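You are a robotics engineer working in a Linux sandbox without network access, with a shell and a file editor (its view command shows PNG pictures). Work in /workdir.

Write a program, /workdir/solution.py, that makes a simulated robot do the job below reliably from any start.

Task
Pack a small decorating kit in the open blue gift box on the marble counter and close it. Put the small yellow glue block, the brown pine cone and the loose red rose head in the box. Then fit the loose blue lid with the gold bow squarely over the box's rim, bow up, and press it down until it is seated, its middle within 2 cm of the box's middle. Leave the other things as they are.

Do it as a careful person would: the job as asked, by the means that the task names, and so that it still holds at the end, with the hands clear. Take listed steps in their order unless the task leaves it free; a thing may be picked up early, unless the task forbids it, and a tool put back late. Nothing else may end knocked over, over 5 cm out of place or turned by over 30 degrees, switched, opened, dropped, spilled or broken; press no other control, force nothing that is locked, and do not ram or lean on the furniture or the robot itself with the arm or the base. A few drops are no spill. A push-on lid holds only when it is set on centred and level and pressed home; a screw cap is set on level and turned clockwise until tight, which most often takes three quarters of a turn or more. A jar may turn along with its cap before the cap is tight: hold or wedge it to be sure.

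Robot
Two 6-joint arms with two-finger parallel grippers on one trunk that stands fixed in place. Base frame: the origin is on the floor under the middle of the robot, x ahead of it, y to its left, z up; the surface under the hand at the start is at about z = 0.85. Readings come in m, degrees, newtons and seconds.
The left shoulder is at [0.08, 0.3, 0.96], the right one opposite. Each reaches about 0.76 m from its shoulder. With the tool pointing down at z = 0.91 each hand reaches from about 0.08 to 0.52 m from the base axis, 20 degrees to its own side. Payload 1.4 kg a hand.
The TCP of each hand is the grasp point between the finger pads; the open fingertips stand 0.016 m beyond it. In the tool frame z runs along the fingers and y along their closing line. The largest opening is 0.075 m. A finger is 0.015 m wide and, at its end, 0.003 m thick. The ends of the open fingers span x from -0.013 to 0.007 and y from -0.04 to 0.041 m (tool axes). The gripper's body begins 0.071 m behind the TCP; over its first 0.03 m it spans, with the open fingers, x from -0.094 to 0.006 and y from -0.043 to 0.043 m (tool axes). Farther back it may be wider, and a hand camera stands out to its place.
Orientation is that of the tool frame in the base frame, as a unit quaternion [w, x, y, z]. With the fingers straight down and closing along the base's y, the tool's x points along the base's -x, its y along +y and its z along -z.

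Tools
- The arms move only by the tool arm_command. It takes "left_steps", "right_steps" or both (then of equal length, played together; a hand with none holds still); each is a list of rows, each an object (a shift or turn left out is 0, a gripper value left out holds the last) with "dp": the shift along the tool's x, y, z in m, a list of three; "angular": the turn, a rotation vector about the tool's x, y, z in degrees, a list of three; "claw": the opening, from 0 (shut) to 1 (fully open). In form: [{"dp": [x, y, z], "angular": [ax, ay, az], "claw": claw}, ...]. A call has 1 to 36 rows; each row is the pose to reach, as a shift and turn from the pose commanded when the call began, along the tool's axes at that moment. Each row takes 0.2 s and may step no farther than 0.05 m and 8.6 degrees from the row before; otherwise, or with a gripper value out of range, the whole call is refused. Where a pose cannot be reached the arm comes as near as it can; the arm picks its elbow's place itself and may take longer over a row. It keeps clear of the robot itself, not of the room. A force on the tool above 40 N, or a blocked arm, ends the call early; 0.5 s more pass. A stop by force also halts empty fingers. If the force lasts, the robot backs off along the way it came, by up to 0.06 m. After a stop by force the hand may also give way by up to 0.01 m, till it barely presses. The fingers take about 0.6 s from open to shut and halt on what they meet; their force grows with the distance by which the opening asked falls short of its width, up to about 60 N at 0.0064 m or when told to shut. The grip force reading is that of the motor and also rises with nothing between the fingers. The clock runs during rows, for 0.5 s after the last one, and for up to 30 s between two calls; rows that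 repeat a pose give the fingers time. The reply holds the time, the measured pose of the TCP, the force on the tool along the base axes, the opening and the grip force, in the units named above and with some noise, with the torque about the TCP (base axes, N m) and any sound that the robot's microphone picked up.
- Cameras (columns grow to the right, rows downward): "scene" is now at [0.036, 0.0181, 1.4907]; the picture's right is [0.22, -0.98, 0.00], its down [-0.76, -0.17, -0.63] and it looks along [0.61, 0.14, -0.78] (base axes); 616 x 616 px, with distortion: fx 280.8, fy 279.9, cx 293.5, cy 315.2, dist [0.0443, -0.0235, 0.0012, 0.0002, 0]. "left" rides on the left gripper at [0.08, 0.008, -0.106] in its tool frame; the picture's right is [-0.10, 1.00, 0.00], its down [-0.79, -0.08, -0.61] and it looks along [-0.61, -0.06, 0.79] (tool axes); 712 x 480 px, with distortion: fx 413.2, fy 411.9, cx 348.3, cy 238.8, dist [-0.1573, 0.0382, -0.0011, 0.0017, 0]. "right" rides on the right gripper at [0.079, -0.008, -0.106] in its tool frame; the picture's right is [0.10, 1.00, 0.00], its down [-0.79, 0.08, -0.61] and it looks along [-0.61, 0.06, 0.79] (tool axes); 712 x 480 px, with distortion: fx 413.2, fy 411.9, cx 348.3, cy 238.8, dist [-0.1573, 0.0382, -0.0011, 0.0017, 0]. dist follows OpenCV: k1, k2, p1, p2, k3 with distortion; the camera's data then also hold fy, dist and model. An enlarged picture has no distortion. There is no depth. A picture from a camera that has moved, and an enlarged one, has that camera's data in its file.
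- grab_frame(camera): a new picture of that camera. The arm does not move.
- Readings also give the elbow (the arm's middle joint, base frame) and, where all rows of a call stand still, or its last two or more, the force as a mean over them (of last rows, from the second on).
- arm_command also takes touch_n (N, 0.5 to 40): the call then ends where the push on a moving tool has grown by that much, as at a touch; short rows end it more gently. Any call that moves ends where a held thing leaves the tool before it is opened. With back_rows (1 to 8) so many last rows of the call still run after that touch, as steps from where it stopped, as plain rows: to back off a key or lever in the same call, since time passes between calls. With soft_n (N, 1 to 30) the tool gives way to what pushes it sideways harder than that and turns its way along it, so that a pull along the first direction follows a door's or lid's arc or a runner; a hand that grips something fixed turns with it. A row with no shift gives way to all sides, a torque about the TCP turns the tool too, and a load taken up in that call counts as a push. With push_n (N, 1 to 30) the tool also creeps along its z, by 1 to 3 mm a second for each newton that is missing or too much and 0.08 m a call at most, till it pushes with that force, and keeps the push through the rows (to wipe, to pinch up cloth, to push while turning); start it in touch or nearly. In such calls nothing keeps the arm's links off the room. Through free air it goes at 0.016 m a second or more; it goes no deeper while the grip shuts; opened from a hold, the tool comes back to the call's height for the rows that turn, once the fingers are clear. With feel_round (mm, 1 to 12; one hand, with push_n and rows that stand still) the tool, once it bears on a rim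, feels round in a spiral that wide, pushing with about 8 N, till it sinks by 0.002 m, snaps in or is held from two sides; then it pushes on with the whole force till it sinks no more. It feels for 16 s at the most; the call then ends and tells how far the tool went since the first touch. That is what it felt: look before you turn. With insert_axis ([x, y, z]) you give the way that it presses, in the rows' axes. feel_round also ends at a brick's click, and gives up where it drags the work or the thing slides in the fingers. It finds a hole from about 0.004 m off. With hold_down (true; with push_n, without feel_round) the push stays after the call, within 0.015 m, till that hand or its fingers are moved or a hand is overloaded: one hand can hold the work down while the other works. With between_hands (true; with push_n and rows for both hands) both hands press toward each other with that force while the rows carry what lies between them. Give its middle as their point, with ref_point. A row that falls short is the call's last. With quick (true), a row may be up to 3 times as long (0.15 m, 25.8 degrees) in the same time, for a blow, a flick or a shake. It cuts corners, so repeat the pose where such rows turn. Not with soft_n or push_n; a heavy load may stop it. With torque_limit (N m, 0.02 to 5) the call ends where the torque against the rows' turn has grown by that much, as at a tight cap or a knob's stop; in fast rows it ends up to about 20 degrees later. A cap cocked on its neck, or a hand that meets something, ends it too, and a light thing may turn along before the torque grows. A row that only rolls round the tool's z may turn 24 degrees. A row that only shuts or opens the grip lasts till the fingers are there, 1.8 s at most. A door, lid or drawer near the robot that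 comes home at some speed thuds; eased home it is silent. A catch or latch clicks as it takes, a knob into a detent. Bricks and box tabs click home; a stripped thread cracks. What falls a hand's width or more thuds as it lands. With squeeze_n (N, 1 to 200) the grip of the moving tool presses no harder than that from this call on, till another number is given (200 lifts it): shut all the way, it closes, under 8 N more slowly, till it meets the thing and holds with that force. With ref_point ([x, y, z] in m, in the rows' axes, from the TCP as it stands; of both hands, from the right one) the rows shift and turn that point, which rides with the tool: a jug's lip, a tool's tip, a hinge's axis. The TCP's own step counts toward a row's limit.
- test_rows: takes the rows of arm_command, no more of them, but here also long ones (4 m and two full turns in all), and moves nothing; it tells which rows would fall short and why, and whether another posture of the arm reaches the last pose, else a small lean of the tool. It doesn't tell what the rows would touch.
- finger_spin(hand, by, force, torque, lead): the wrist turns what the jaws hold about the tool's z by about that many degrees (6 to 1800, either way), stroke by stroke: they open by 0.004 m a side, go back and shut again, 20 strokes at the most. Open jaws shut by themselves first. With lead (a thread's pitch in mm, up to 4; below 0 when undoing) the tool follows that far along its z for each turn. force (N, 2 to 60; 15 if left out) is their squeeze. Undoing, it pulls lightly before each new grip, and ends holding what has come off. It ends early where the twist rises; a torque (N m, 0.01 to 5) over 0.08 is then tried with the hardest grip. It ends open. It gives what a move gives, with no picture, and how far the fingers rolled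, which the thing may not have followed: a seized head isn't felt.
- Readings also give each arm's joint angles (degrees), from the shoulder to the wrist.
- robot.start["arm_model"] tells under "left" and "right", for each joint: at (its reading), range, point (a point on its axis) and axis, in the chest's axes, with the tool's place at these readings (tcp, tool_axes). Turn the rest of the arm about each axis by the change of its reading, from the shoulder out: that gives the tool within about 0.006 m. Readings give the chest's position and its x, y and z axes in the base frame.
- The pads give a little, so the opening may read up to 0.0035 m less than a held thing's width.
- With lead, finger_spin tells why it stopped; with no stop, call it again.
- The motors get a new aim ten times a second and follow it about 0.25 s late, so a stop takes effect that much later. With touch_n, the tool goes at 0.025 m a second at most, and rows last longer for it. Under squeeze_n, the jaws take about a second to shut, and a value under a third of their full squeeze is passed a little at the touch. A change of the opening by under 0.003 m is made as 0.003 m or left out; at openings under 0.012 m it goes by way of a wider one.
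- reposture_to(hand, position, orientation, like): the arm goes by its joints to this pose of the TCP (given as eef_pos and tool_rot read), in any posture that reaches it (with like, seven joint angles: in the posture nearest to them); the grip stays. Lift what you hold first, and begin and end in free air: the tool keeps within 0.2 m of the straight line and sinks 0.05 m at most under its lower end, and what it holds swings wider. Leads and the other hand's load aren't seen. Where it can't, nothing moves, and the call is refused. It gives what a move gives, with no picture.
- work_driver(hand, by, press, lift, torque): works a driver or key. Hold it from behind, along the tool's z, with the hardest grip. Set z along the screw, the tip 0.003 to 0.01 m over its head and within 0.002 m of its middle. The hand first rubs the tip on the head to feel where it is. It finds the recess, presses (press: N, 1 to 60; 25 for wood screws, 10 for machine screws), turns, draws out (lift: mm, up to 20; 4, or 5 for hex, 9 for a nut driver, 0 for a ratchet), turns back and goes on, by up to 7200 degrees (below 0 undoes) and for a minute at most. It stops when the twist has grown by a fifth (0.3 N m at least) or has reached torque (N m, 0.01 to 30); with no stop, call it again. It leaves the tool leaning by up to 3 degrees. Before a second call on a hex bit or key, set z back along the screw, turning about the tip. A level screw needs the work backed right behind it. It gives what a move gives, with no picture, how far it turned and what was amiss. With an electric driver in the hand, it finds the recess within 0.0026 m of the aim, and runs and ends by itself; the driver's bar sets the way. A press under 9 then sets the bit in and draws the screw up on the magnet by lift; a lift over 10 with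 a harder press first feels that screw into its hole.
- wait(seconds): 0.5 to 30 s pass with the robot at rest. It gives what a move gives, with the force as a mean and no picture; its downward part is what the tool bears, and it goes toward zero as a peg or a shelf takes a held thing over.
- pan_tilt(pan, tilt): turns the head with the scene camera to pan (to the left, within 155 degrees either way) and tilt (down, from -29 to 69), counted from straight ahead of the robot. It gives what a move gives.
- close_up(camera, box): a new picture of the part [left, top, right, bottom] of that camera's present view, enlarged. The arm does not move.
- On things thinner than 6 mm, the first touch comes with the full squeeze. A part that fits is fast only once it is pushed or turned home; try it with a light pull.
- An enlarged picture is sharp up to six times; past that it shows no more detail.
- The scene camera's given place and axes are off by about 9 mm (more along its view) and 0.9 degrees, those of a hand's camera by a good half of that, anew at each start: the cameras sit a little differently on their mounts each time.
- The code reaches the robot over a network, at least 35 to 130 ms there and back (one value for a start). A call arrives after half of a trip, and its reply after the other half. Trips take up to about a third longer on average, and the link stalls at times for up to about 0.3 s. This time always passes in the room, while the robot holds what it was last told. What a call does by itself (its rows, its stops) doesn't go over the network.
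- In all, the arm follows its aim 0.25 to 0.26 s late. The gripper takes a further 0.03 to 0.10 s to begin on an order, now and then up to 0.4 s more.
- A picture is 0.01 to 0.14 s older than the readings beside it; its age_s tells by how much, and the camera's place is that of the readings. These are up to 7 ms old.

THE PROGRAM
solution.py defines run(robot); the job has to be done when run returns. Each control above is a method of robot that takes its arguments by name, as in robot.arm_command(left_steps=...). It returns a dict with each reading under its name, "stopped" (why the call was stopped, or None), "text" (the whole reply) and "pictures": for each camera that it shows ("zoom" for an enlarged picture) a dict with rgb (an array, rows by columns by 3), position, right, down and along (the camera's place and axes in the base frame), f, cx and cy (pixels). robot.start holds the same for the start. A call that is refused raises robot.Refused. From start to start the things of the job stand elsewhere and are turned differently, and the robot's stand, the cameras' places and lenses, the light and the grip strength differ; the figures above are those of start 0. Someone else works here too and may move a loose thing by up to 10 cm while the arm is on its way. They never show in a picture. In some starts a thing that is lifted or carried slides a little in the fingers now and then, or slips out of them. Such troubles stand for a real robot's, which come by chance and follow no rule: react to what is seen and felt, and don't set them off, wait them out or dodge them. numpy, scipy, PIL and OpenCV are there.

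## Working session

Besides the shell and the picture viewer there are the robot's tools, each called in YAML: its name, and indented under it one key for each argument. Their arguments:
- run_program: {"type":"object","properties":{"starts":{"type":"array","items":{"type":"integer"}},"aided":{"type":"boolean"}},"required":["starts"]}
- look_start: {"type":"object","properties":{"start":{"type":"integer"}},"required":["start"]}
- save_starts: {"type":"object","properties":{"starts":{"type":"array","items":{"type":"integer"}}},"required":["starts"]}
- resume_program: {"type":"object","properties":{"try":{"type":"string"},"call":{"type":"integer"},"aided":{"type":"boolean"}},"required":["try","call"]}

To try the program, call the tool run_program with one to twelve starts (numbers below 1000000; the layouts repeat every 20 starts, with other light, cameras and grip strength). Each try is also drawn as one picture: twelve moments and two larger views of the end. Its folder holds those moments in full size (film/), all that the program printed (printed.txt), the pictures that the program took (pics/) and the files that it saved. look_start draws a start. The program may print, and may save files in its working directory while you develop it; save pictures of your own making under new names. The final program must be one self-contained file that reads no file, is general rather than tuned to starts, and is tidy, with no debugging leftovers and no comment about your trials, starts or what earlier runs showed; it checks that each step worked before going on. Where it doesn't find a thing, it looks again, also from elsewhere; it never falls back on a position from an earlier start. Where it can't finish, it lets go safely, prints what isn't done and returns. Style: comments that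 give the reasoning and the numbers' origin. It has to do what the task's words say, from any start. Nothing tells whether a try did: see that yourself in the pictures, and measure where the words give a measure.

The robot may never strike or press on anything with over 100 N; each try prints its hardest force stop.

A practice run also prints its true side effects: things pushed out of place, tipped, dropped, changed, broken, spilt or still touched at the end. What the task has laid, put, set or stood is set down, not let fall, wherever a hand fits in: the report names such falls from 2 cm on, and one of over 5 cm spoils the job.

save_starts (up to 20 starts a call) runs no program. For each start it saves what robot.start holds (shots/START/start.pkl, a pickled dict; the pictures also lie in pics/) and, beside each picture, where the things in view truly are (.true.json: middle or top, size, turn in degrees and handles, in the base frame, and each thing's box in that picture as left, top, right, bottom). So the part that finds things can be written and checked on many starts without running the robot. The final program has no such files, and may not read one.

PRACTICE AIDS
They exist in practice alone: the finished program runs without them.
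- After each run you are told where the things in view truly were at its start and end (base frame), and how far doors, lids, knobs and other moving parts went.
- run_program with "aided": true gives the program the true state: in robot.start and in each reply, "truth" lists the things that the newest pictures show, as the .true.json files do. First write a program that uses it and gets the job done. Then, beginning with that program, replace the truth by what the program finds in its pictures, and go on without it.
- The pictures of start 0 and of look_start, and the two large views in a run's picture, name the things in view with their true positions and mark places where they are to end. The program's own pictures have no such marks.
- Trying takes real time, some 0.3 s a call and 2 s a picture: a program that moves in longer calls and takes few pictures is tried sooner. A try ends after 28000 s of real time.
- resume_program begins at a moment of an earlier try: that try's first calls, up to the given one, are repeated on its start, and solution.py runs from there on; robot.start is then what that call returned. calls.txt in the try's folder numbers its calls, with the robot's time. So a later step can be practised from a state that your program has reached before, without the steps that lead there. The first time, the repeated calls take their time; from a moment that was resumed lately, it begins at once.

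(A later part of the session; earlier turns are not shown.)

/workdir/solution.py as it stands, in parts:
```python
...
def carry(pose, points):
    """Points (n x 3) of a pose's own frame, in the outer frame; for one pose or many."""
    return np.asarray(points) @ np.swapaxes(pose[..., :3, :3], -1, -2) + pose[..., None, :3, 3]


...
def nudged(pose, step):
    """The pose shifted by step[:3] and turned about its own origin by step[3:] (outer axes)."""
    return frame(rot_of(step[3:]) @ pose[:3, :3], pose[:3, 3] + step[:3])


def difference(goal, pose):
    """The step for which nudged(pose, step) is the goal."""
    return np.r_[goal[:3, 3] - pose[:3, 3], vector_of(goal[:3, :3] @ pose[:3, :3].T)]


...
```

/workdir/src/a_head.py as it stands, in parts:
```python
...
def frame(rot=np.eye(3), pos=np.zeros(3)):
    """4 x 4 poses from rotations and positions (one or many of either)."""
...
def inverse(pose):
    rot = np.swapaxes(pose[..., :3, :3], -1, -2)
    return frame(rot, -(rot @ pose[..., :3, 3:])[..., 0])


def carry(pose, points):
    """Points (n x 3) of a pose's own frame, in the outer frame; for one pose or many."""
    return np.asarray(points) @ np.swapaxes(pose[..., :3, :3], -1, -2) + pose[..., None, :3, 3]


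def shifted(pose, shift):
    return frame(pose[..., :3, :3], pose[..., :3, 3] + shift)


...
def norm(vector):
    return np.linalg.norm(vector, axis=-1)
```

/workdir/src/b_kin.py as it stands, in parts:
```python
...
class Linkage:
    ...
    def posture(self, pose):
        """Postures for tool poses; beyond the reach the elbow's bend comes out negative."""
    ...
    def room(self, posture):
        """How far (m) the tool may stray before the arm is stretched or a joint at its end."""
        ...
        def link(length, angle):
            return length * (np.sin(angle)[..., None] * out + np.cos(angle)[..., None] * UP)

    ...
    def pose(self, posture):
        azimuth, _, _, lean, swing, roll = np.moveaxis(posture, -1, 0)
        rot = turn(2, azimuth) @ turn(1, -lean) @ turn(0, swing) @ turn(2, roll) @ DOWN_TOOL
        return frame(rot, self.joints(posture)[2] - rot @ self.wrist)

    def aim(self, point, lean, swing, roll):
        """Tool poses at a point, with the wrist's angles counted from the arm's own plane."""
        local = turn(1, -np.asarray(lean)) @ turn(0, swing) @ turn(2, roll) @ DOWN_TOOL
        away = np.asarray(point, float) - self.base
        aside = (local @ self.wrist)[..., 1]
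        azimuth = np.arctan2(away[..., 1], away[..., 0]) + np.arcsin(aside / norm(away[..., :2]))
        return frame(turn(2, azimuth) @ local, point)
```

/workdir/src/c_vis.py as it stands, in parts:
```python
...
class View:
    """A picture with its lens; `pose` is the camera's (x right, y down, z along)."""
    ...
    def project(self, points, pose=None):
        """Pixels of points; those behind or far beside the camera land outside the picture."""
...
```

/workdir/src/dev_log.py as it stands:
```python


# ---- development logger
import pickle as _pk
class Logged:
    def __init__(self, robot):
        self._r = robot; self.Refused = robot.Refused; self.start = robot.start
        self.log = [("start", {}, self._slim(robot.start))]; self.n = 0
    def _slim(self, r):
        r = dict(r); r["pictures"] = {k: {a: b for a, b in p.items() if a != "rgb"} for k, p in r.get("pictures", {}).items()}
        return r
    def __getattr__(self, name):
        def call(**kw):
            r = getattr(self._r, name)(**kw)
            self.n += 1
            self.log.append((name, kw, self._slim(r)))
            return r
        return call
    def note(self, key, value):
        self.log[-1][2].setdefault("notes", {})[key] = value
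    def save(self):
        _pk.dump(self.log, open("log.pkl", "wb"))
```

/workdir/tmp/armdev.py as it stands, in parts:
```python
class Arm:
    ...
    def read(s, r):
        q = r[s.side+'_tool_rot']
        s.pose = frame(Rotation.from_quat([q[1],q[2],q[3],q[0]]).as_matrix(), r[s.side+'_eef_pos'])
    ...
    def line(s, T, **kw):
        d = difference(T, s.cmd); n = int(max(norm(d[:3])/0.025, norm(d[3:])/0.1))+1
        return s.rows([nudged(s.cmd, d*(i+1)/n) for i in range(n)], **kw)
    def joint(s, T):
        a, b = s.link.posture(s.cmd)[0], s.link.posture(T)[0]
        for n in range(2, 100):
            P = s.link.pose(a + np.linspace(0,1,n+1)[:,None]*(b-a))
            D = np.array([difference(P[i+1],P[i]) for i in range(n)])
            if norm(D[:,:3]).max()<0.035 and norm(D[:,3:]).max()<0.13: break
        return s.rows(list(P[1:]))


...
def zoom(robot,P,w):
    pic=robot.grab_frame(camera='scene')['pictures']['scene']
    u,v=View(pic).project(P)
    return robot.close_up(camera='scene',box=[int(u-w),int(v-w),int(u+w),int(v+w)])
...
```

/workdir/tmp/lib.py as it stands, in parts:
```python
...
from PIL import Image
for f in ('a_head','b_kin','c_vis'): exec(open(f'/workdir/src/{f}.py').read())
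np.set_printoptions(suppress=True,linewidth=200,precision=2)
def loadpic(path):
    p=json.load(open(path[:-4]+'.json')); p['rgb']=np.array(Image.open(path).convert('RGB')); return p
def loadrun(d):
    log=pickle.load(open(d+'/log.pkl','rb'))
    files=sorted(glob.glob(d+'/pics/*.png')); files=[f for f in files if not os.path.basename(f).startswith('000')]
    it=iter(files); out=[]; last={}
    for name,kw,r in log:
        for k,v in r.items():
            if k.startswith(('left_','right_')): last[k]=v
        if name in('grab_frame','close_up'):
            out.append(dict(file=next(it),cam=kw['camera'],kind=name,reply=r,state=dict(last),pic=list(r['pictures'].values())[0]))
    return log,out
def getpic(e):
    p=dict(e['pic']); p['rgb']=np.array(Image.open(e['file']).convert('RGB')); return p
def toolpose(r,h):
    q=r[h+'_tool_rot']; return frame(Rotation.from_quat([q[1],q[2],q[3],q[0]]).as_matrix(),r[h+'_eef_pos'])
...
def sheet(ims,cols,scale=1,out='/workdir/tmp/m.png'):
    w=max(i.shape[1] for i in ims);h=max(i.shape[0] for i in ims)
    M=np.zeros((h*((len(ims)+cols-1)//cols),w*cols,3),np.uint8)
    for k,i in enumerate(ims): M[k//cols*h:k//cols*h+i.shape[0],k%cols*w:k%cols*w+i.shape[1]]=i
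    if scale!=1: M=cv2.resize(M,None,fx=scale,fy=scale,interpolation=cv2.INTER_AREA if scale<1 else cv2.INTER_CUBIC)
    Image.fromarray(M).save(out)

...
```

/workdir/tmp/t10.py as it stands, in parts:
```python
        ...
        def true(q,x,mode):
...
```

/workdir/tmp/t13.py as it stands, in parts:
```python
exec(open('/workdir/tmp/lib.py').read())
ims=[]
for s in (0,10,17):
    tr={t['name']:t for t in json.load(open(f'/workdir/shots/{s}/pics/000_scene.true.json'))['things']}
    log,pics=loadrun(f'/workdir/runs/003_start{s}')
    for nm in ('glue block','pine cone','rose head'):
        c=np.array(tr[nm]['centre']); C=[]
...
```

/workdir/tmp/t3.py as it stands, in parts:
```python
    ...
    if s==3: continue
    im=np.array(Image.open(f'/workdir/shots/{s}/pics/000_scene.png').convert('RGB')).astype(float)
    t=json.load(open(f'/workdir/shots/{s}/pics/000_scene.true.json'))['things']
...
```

View /workdir/tmp/m.png

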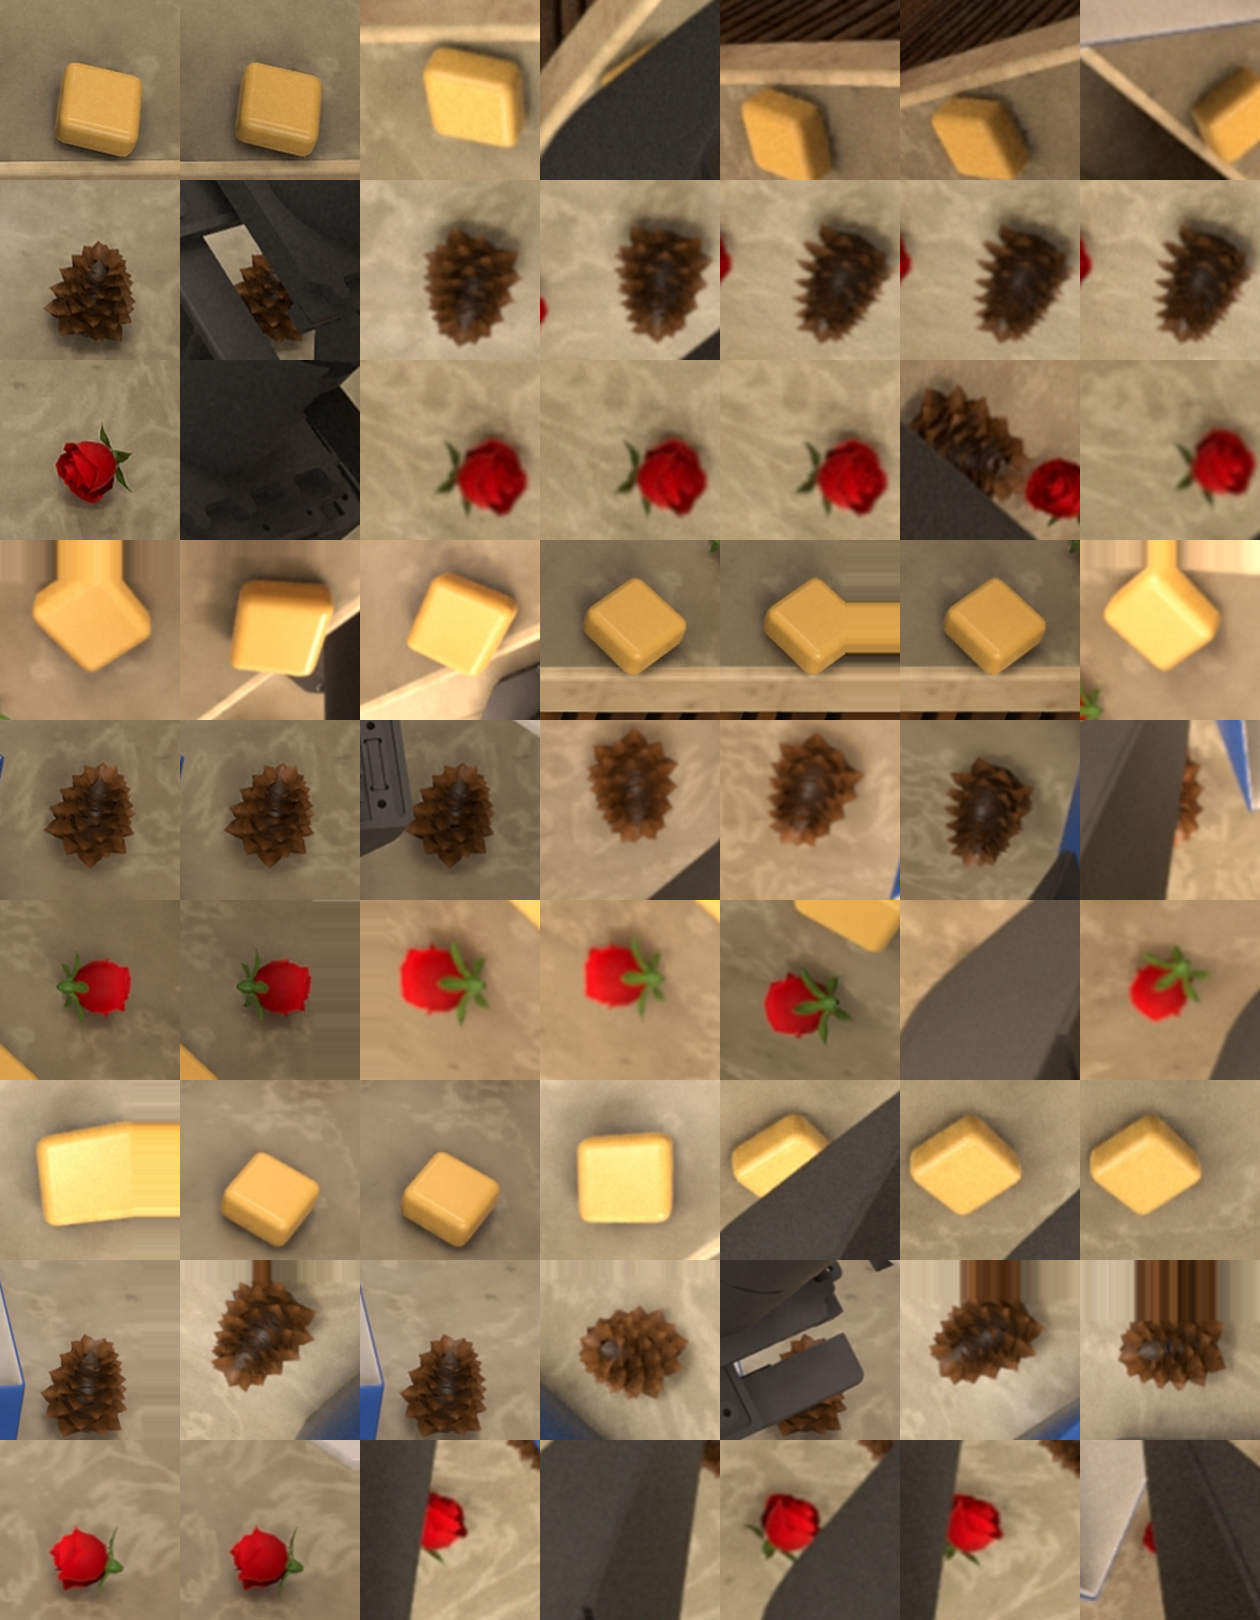

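```bash
cd /workdir && cat > tmp/t14.py <<'E'
exec(open('/workdir/tmp/lib.py').read())
ims=[]
for s in range(20):
    if s==3: continue
    v=View(loadpic(f'/workdir/shots/{s}/pics/000_scene.png'))
    X,Y=np.meshgrid(np.linspace(.85,.25,200),np.linspace(.55,-.55,366),indexing='ij')
    px=v.project(np.stack([X,Y,0*X+.85],-1)).astype(np.float32)
    im=cv2.remap(v.rgb,px,None,cv2.INTER_LINEAR).astype(np.uint8).copy(); cv2.putText(im,str(s),(4,16),0,.6,(255,255,0),2); ims.append(im)
    th=json.load(open(f'/workdir/shots/{s}/pics/000_scene.true.json'))['things']
    print(s,[(t['name'],t['centre'][:2]) for t in th if 'petal' in t['name']], [t['size'] for t in th if t['name']=='rose head'])
sheet(ims,4,1.1)
E
python tmp/t14.py
```

```text
0 [('rose petal', [0.622, 0.453])] [[0.039, 0.04, 0.035]]
1 [] [[0.039, 0.04, 0.035]]
2 [('rose petal', [0.416, -0.563]), ('rose petal', [0.672, 0.503])] [[0.039, 0.04, 0.035]]
4 [('rose petal', [0.672, 0.503])] [[0.039, 0.04, 0.035]]
5 [] [[0.039, 0.04, 0.035]]
6 [('rose petal', [0.622, 0.503]), ('rose petal', [0.763, 0.066])] [[0.039, 0.04, 0.035]]
7 [] [[0.039, 0.04, 0.035]]
8 [] [[0.039, 0.04, 0.035]]
9 [] [[0.039, 0.04, 0.035]]
10 [] [[0.039, 0.04, 0.035]]
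11 [] [[0.039, 0.04, 0.035]]
12 [] [[0.039, 0.04, 0.035]]
13 [] [[0.039, 0.04, 0.035]]
14 [] [[0.039, 0.04, 0.035]]
15 [] [[0.039, 0.04, 0.035]]
16 [] [[0.039, 0.04, 0.035]]
17 [] [[0.039, 0.04, 0.035]]
18 [] [[0.039, 0.04, 0.035]]
19 [] [[0.039, 0.04, 0.035]]
```

View /workdir/tmp/m.png

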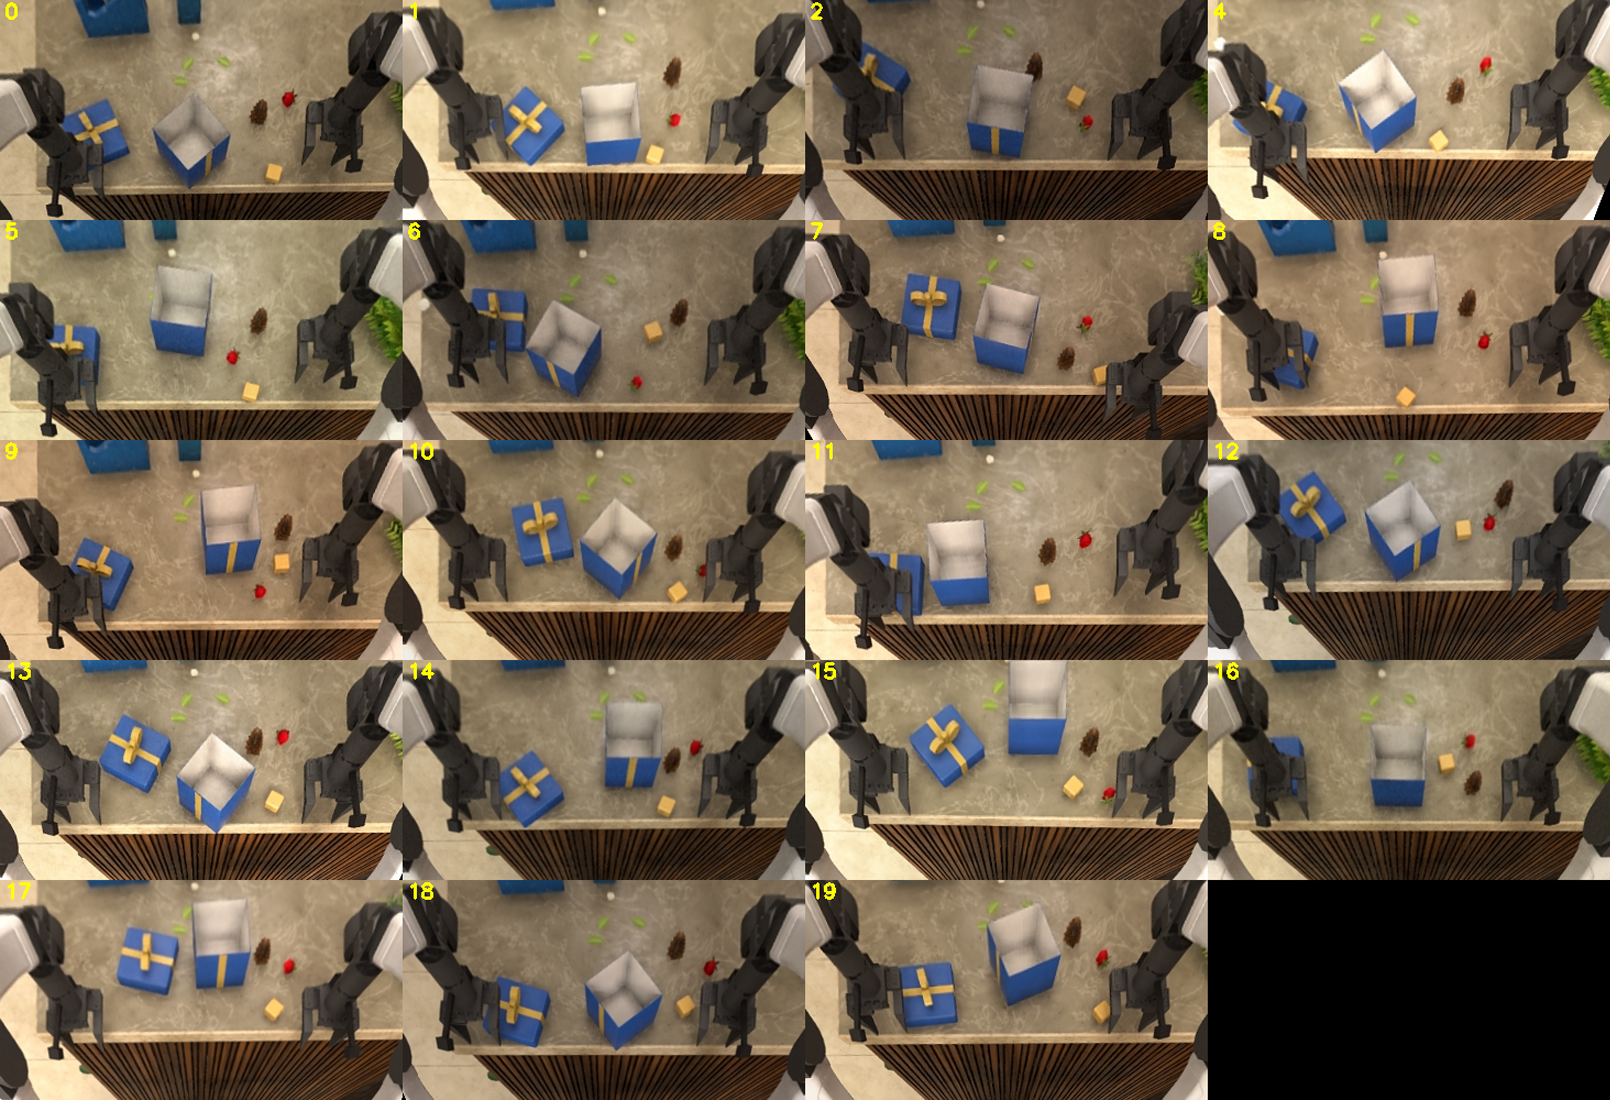

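```bash
cd /workdir && sed -i 's/a, b = s.link.posture(s.cmd)\[0\], s.link.posture(T)\[0\]/a, b = s.link.posture(s.cmd), s.link.posture(T)/' tmp/armdev.py && cat > tmp/exp2.py <<'E'
def run(robot):
    np.set_printoptions(suppress=True,linewidth=200,precision=3)
    robot = Logged(robot)
    L,R=Arm(robot,'left'),Arm(robot,'right')
    for a in (L,R): a.line(shifted(a.cmd,[-0.02,0,0.11]))
    L.joint(L.link.aim([.27,.45,1.08],0.5,0,0))
    robot.pan_tilt(pan=0,tilt=48)
    eye=np.array(robot.grab_frame(camera='scene')['pictures']['scene']['position'])
    P=np.array([0.47,0.08,1.08]); mid=P-[0,0.12,0]; d=(mid-eye)/norm(mid-eye)
    z=np.array([0.35,1,0.]); z-=d*(z@d); z/=norm(z); n=np.cross(d,z)
    for x in (n,-n,d,-d):
        T=frame(np.stack([x,np.cross(z,x),z],1),P); q=R.link.posture(T); print(np.degrees(q),R.link.room(q))
        if R.link.room(q)>0.003:
            R.joint(T); zoom(robot,P-0.12*z,125)
    robot.save()
E
cat src/a_head.py src/b_kin.py src/c_vis.py src/dev_log.py tmp/armdev.py tmp/exp2.py > solution.py
```

```text
(no output)
```

run_program:
  starts: [1]
  aided: true

```text
start 1: the program ran to its end; ended at 15 s after 11 calls; force stops 0; side effects: none; picture: runs/005_start1/film.png
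truly, at the start (base frame, m): glue block middle [0.42, -0.129, 0.861], turned -20.0 degrees; gift box middle [0.467, -0.007, 0.898], turned -175.0 degrees; pine cone middle [0.63, -0.172, 0.878], turned -174.0 degrees; rose head middle [0.51, -0.176, 0.867], turned -89.0 degrees; box lid middle [0.491, 0.21, 0.876], turned 47.0 degrees; fern bunch middle [0.57, -0.582, 0.894], turned -90.0 degrees; fallen leaf middle [0.689, 0.057, 0.852], turned -90.0 degrees; fallen leaf middle [0.741, -0.059, 0.852], turned 60.0 degrees; fallen leaf middle [0.74, 0.035, 0.852], turned -40.0 degrees
truly, at the end (base frame, m): glue block middle [0.42, -0.129, 0.861], turned -20.0 degrees; gift box middle [0.467, -0.007, 0.898], turned -175.0 degrees; box lid middle [0.491, 0.21, 0.876], turned 47.0 degrees; fallen leaf middle [0.689, 0.057, 0.852], turned -90.0 degrees; fallen leaf middle [0.74, 0.035, 0.852], turned -40.0 degrees; fallen leaf middle [0.741, -0.059, 0.852], turned 60.0 degrees; rose petal middle [0.813, 0.016, 0.851], turned -30.0 degrees; blue tape dispenser roll middle [0.856, 0.205, 0.921], turned to -0.0 degrees (shut 0.0, open 360.0)
truly, parts that move: blue tape dispenser roll turns from 0 (shut) to 360 (open) degrees: -0 at the start, -0 to -0 on the way, -0 at the end
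[ 33.465  31.018 132.481  99.789  43.954 128.792] -0.028252818884544537
[ 27.237  30.877 115.797 100.996  50.08  -52.855] 0.06000316185878611
[ 32.787  21.909 120.337  99.902  44.623  38.63 ] 0.07429211585328378
[  27.916   38.817  126.62   100.844   49.414 -142.656] -0.06455004181557235
```

```bash
cd /workdir && cat > tmp/t15.py <<'E'
exec(open('/workdir/tmp/lib.py').read())
log,pics=loadrun('/workdir/runs/005_start1'); ims=[]
for e in pics:
    if e['kind']!='close_up': continue
    v=View(getpic(e)); T=toolpose(e['state'],'right'); im=cv2.resize((255*(v.rgb/255)**0.6).astype(np.uint8),None,fx=1.5,fy=1.5,interpolation=cv2.INTER_CUBIC)
    side=len(ims)==0
    for a in np.arange(-.12,.121,.04):
        P=np.array([[a,0,.04],[a,0,-.28]]) if side else np.array([[0,a,.04],[0,a,-.28]])
        p=(v.project(carry(T,P))*1.5).astype(int); cv2.line(im,tuple(p[0]),tuple(p[1]),(0,255,0),1); cv2.putText(im,'%d'%round(a*1000),tuple(p[0]),0,.5,(255,0,255),1)
    for z in np.arange(-.28,.041,.04):
        P=np.array([[-.12,0,z],[.12,0,z]]) if side else np.array([[0,-.12,z],[0,.12,z]])
        p=(v.project(carry(T,P))*1.5).astype(int); cv2.line(im,tuple(p[0]),tuple(p[1]),(0,255,0),1); cv2.putText(im,'%d'%round(z*1000),tuple(p[0]),0,.5,(255,0,255),1)
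    print(carry(inverse(T),[v.pose[:3,3]])*1000)
    ims.append(im)
sheet(ims,2)
E
python tmp/t15.py
```

```text
[[ -28.83  585.69 -114.38]]
[[-595.74  -20.59 -119.21]]
```

View /workdir/tmp/m.png

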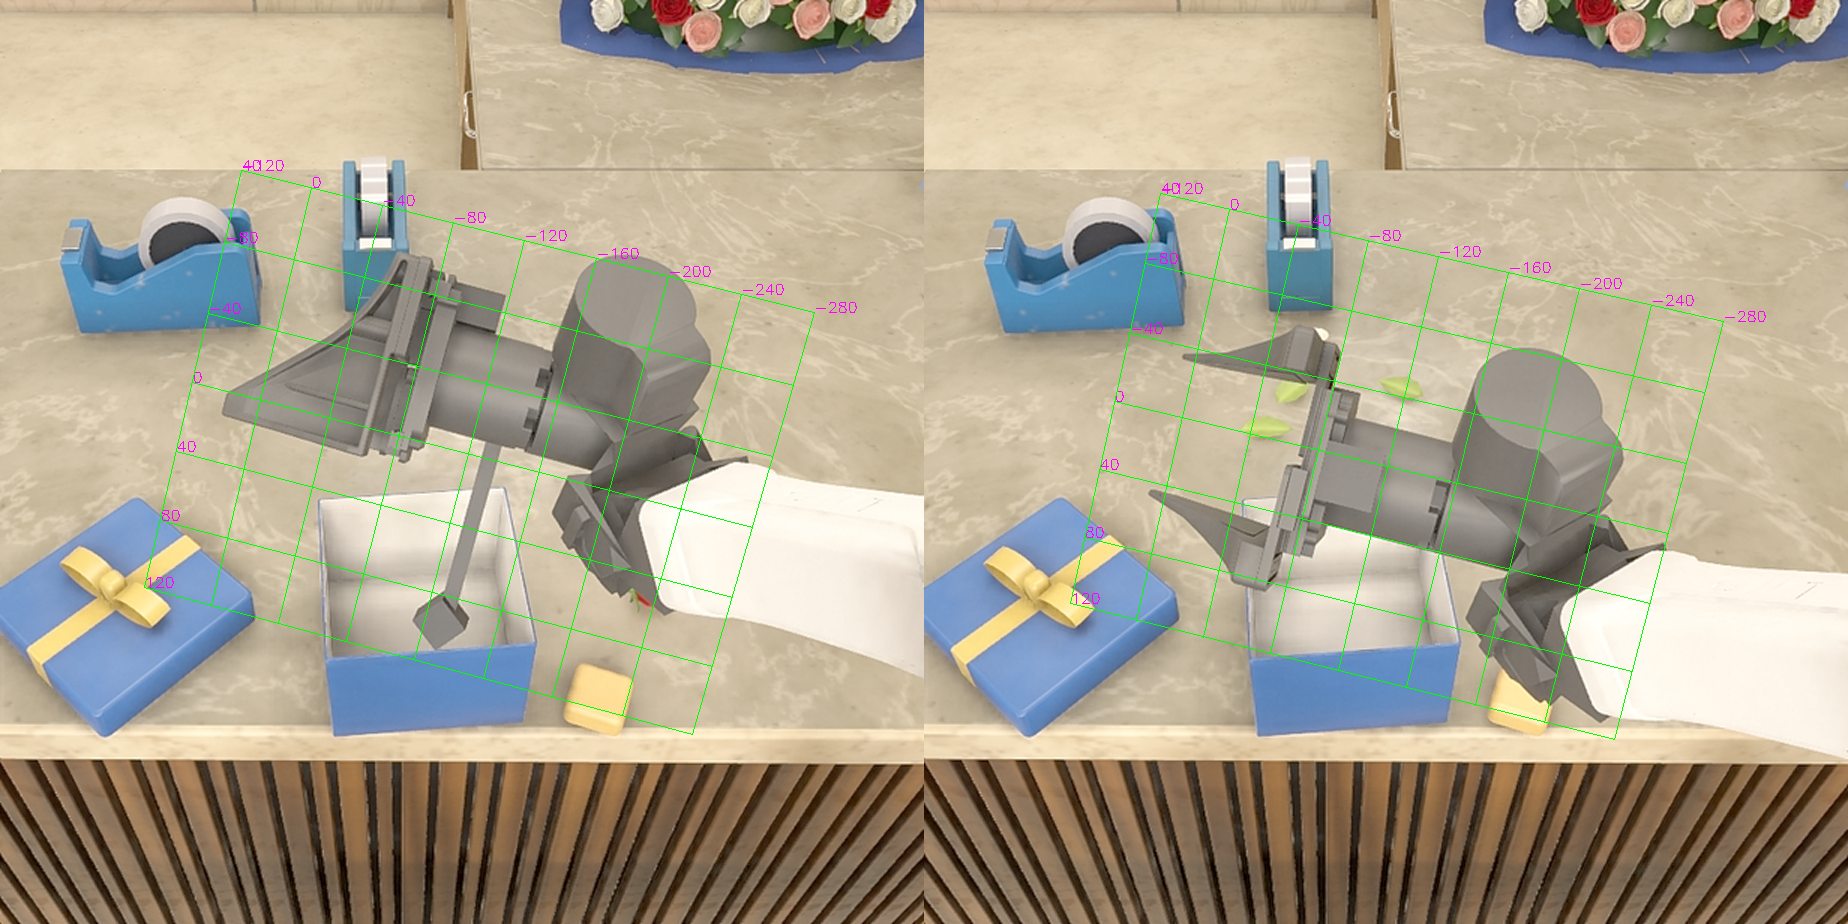

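```bash
cd /workdir && mkdir -p old && cp -r src old/src1 && sed -i "s#/workdir/src/#/workdir/old/src1/#" tmp/lib.py && python - <<'E'
import scipy,cv2,numpy,sys; print(scipy.__version__,cv2.__version__,numpy.__version__,sys.version)
E
cat > src/a_head.py <<'E'
"""Packs the glue block, the pine cone and the rose head into the gift box and fits its lid.

The joints are soft and their readings are some degrees off, while the lid has only 1.5 mm of
play on the box. So one Kalman filter estimates the cameras' mounts, the joints' offsets and the
things' places from every picture, and all moves are planned on that estimate against a model of
the hand. Units are metres, radians and newtons; a pose is a 4 x 4 matrix.
"""
from functools import cached_property
from itertools import product

import cv2
import numpy as np
from scipy.spatial.transform import Rotation

TABLE = 0.85                             # height of the counter, as given with the robot
UP = np.array([0.0, 0.0, 1.0])
SIDES = np.array([[1.0, 0, 0], [0, 1, 0], [-1, 0, 0], [0, -1, 0]])
DOWN_TOOL = np.diag([-1.0, 1.0, -1.0])   # fingers straight down, closing along y
DEGREE = np.pi / 180


# ---------------------------------------------------------------- poses and numerics

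def turn(axis, angle):
    """Rotation matrices about a coordinate axis (0, 1 or 2), for one angle or many."""
    angle = np.asarray(angle, float)
    i, j = (axis + 1) % 3, (axis + 2) % 3
    out = np.zeros(angle.shape + (3, 3))
    out[..., axis, axis] = 1.0
    out[..., i, i] = out[..., j, j] = np.cos(angle)
    out[..., j, i] = np.sin(angle)
    out[..., i, j] = -np.sin(angle)
    return out


def frame(rot=np.eye(3), pos=(0, 0, 0)):
    """Poses from rotations and positions (one or many of either)."""
    rot, pos = np.asarray(rot, float), np.asarray(pos, float)
    out = np.zeros(np.broadcast_shapes(rot.shape[:-2], pos.shape[:-1]) + (4, 4))
    out[..., :3, :3] = rot
    out[..., :3, 3] = pos
    out[..., 3, 3] = 1.0
    return out


def vectors(*parts):
    return np.stack(np.broadcast_arrays(*parts), -1).astype(float)


def standing(x, y, yaw, height=TABLE):
    return frame(turn(2, yaw), vectors(x, y, height))


def inverse(pose):
    rot = np.swapaxes(pose[..., :3, :3], -1, -2)
    return frame(rot, -(rot @ pose[..., :3, 3:])[..., 0])


def carry(pose, points):
    """Points (n x 3) of a pose's own frame, in the outer frame; for one pose or many."""
    return np.asarray(points) @ np.swapaxes(pose[..., :3, :3], -1, -2) + pose[..., None, :3, 3]


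def shifted(pose, shift):
    return frame(pose[..., :3, :3], pose[..., :3, 3] + shift)


def nudged(pose, step):
    """The pose shifted by step[:3] and turned about its own origin by step[3:] (outer axes)."""
    step = np.asarray(step, float)
    rot = Rotation.from_rotvec(step[..., 3:].reshape(-1, 3)).as_matrix()
    return frame(rot.reshape(step.shape[:-1] + (3, 3)) @ pose[..., :3, :3],
                 pose[..., :3, 3] + step[..., :3])


def difference(goal, pose):
    """The step for which nudged(pose, step) is the goal."""
    rot = Rotation.from_matrix(goal[..., :3, :3] @ np.swapaxes(pose[..., :3, :3], -1, -2))
    return np.concatenate([goal[..., :3, 3] - pose[..., :3, 3], rot.as_rotvec()], -1)


def between(first, last, count=8):
    """A straight way of poses."""
    return nudged(first, np.linspace(0, 1, count)[:, None] * difference(last, first))


def yaw_of(pose):
    return np.arctan2(pose[1, 0], pose[0, 0])


def tilt_of(pose):
    return np.arccos(np.clip(pose[..., 2, 2], -1, 1))


def wrapped(angle, period):
    return (angle + period / 2) % period - period / 2


def norm(vector):
    return np.linalg.norm(vector, axis=-1)


def ramp(value, low, high):
    return np.clip((value - low) / (high - low), 0, 1)


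def jacobian(function, size, step=1e-5):
    """A function's value and slope at zero."""
    value = function(np.zeros(size))
    return value, np.stack([(function(step * unit) - value) / step for unit in np.eye(size)], -1)


def cheapest(cost, ranges, rounds=14):
    """Minimises a cost over ranges by a random search that narrows round the best samples.

    The cost takes one array for each range. Gives the best values and their cost.
    """
    random = np.random.default_rng(0)
    low, high = np.array(ranges, float).T
    best, costs = np.zeros((0, len(low))), np.zeros(0)
    for k in range(rounds):
        if k < 3:
            samples = random.uniform(low, high, (400, len(low)))
        else:
            scatter = 0.2 * 0.05 ** ((k - 3) / (rounds - 4)) * random.normal(size=(300, len(low)))
            scatter *= random.random(scatter.shape) < 0.6     # some values stay as they are
            samples = np.clip(best[random.integers(len(best), size=300)] + scatter * (high - low),
                              low, high)
        best, costs = np.r_[best, samples], np.r_[costs, cost(*samples.T)]
        order = np.argsort(costs)[:max(3, 40 - 4 * k)]
        best, costs = best[order], costs[order]
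    return best[0], costs[0]


class Belief:
    """A Kalman filter over named groups of corrections."""

    def __init__(self):
        self.mean, self.cov, self.slots = np.zeros(0), np.zeros((0, 0)), {}

    def __getitem__(self, name):
        return self.mean[self.slots[name]]

    def reset(self, name, spread):
        """Starts a group anew at zero, independent of all the others."""
        if name not in self.slots:
            self.slots[name] = slice(len(self.mean), len(self.mean) + len(spread))
            self.mean, self.cov = (np.pad(a, (0, len(spread))) for a in (self.mean, self.cov))
        slot = self.slots[name]
        self.mean[slot] = self.cov[slot] = self.cov[:, slot] = 0
        self.loosen(name, spread)

    def loosen(self, name, spread):
        self.cov[self.slots[name], self.slots[name]] += np.diag(np.square(spread))

    def learn(self, miss, limit=np.inf):
        """Takes in a measurement; `miss` gives its error under the belief, in its own spreads.

        One that lies more than `limit` spreads from what is expected is refused (False).
        """
        prior = self.mean

        def miss_at(mean):
            self.mean = mean
            return miss()

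        mean = prior
        for _ in range(3):
            value, slope = jacobian(lambda step: miss_at(mean + step), len(mean))
            surprise = slope @ (mean - prior) - value
            weight = np.linalg.inv(slope @ self.cov @ slope.T + np.eye(len(value)))
            gain = self.cov @ slope.T @ weight
            mean = prior + gain @ surprise
        if surprise @ weight @ surprise > limit ** 2:
            self.mean = prior
            return False
        keep = np.eye(len(mean)) - gain @ slope
        self.mean, self.cov = mean, keep @ self.cov @ keep.T + gain @ gain.T
        return True
E
cat > src/b_kin.py <<'E'


# ---------------------------------------------------------------- the arm's geometry

class Linkage:
    """Closed-form kinematics of one arm, with the lengths taken from the robot's arm model.

    The arm is a turntable, three parallel pitch joints and a two-joint wrist. A posture holds
    their angles: azimuth, upper arm from upright, elbow's bend, wrist's pitch, swing and roll.
    """

    def __init__(self, start, side):
        model = start["arm_model"][side]
        point, axis = np.array(model["point"]), np.array(model["axis"])
        at, self.range = np.radians(model["at"]), np.radians(model["range"])
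        self.base = np.array(start["chest position"]) + [point[0, 0], point[0, 1], point[1, 2]]
        self.offset = norm(point[1, :2] - point[0, :2])
        self.upper, self.fore = norm(point[3] - point[1]), norm(point[4] - point[3])
        bend = np.arccos((point[3] - point[1]) @ (point[4] - point[3]) / self.upper / self.fore)
        self.straight = at[3] - bend              # the elbow's reading when it is stretched
        wrist = point[6] + axis[6] * ((point[5] - point[6]) @ axis[6])
        self.neck = norm(wrist - point[4])
        self.wrist = np.array(model["tool_axes"]) @ (wrist - model["tcp"]) * [1, 0, 1]

    def posture(self, pose):
        """Postures for tool poses; beyond the reach the elbow's bend comes out negative."""
        rot = pose[..., :3, :3]
        wrist = pose[..., :3, 3] + rot @ self.wrist - self.base
        azimuth = np.arctan2(wrist[..., 1], wrist[..., 0])
        local = turn(2, -azimuth) @ rot @ DOWN_TOOL
        lean = -np.arctan2(local[..., 0, 2], local[..., 2, 2])
        swing = -np.arcsin(np.clip(local[..., 1, 2], -1, 1))
        roll = np.arctan2(local[..., 1, 0], local[..., 1, 1])
        out = norm(wrist[..., :2]) - self.offset - self.neck * np.sin(lean)
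        up = wrist[..., 2] + self.neck * np.cos(lean)
        cosine = (out**2 + up**2 - self.upper**2 - self.fore**2) / (2 * self.upper * self.fore)
        bend = np.arccos(np.clip(cosine, -1, 1))
        upper = np.arctan2(out, up) - np.arctan2(self.fore * np.sin(bend),
                                                 self.upper + self.fore * np.cos(bend))
        return vectors(azimuth, upper, bend - np.arccosh(np.maximum(cosine, 1)),
                       np.pi - lean - upper - bend, swing, roll)

    def room(self, posture):
        """How far the tool may stray before the arm is stretched or a joint at its end."""
        _, _, bend, pitch, swing, roll = np.moveaxis(posture, -1, 0)
        reach = np.sign(bend) * (self.upper + self.fore) * (1 - np.cos(bend / 2))
        # The swing stays 15 degrees short of its end, where two joints of the wrist line up.
        spare = np.min([self.range[3, 1] - self.straight - bend, self.range[6, 1] - abs(roll),
                        self.range[4, 1] - abs(pitch - self.straight),
                        self.range[5, 1] - 105 * DEGREE - abs(swing)], axis=0)
        return np.minimum(reach, 0.15 * spare)    # the hand is about 0.15 m long

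    def joints(self, posture):
        """Places of the shoulder, the elbow, the wrist's pitch joint and the wrist's centre."""
        azimuth, slopes = posture[..., :1], np.cumsum(posture[..., 1:4], -1)
        lengths = np.array([self.upper, self.fore, self.neck])
        out = np.cumsum(np.insert(lengths * np.sin(slopes), 0, self.offset, -1), -1)
        up = np.cumsum(np.insert(lengths * np.cos(slopes), 0, 0, -1), -1)
        return self.base + vectors(out * np.cos(azimuth), out * np.sin(azimuth), up)

    def pose(self, posture):
        azimuth, upper, bend, pitch, swing, roll = np.moveaxis(posture, -1, 0)
        rot = (turn(2, azimuth) @ turn(1, upper + bend + pitch - np.pi) @ turn(0, swing)
               @ turn(2, roll) @ DOWN_TOOL)
        return frame(rot, self.joints(posture)[..., 3, :] - rot @ self.wrist)

    def bearing(self, point):
        """The azimuth of a point, seen from the arm's base."""
        return np.arctan2(point[..., 1] - self.base[1], point[..., 0] - self.base[0])


def pointing(heading, pitch, bank=0.0):
    """Tool axes that close square to a heading and pitch the fingers forward along it.

    `bank` tips the closing line out of the level.
    """
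    return turn(2, heading) @ turn(0, bank) @ turn(1, -np.asarray(pitch)) @ DOWN_TOOL


def block(xs, ys, zs):
    """The eight corners of a cuboid."""
    return np.array(list(product(xs, ys, zs)), float)


# The gripper in tool axes. Opening, fingertips and body are from the robot's description; the
# rest is measured on pictures of the hand. A finger's sections are z, least x and thickness.
OPEN = 0.075
FINGER = np.array([[0.016, -0.008, 0.003], [0.0, -0.015, 0.006], [-0.02, -0.028, 0.012],
                   [-0.04, -0.048, 0.018], [-0.053, -0.09, 0.027], [-0.07, -0.094, 0.027]])
BODY = block((-0.096, 0.008), (-0.045, 0.045), (-0.092, -0.068))
MOTOR = block((-0.074, -0.014), (-0.03, 0.03), (-0.2, -0.092))
STALK = block((-0.014, 0.075), (-0.013, 0.013), (-0.122, -0.108))
CAMERA = block((0.072, 0.104), (-0.021, 0.021), (-0.13, -0.098))
LINK_RADIUS = 0.05


def finger_pieces(width):
    """Both fingers at an opening, as convex pieces of eight corners."""
    return [np.array([[x, sign * (width / 2 + y), z] for z, least, thick in FINGER[k:k + 2]
                      for x in (least, 0.006) for y in (0, thick)])
            for sign in (-1, 1) for k in range(len(FINGER) - 1)]


def wire(pieces, spacing):
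    """Points along the edges of pieces of eight corners, thinned out where they crowd."""
    points = np.concatenate([
        np.linspace(piece[k], piece[k | bit], int(norm(piece[k] - piece[k | bit]) / spacing) + 2)
        for piece in pieces for k in range(8) for bit in (1, 2, 4) if not k & bit])
    kept = []
    for point in points:
        if not kept or norm(np.array(kept) - point).min() > 0.003:
            kept.append(point)
    return np.array(kept)
E
```

```text
1.16.1 4.12.0 2.3.5 3.13.15 (main, Aug  5 2026, 12:25:43) [GCC 15.3.0]
```

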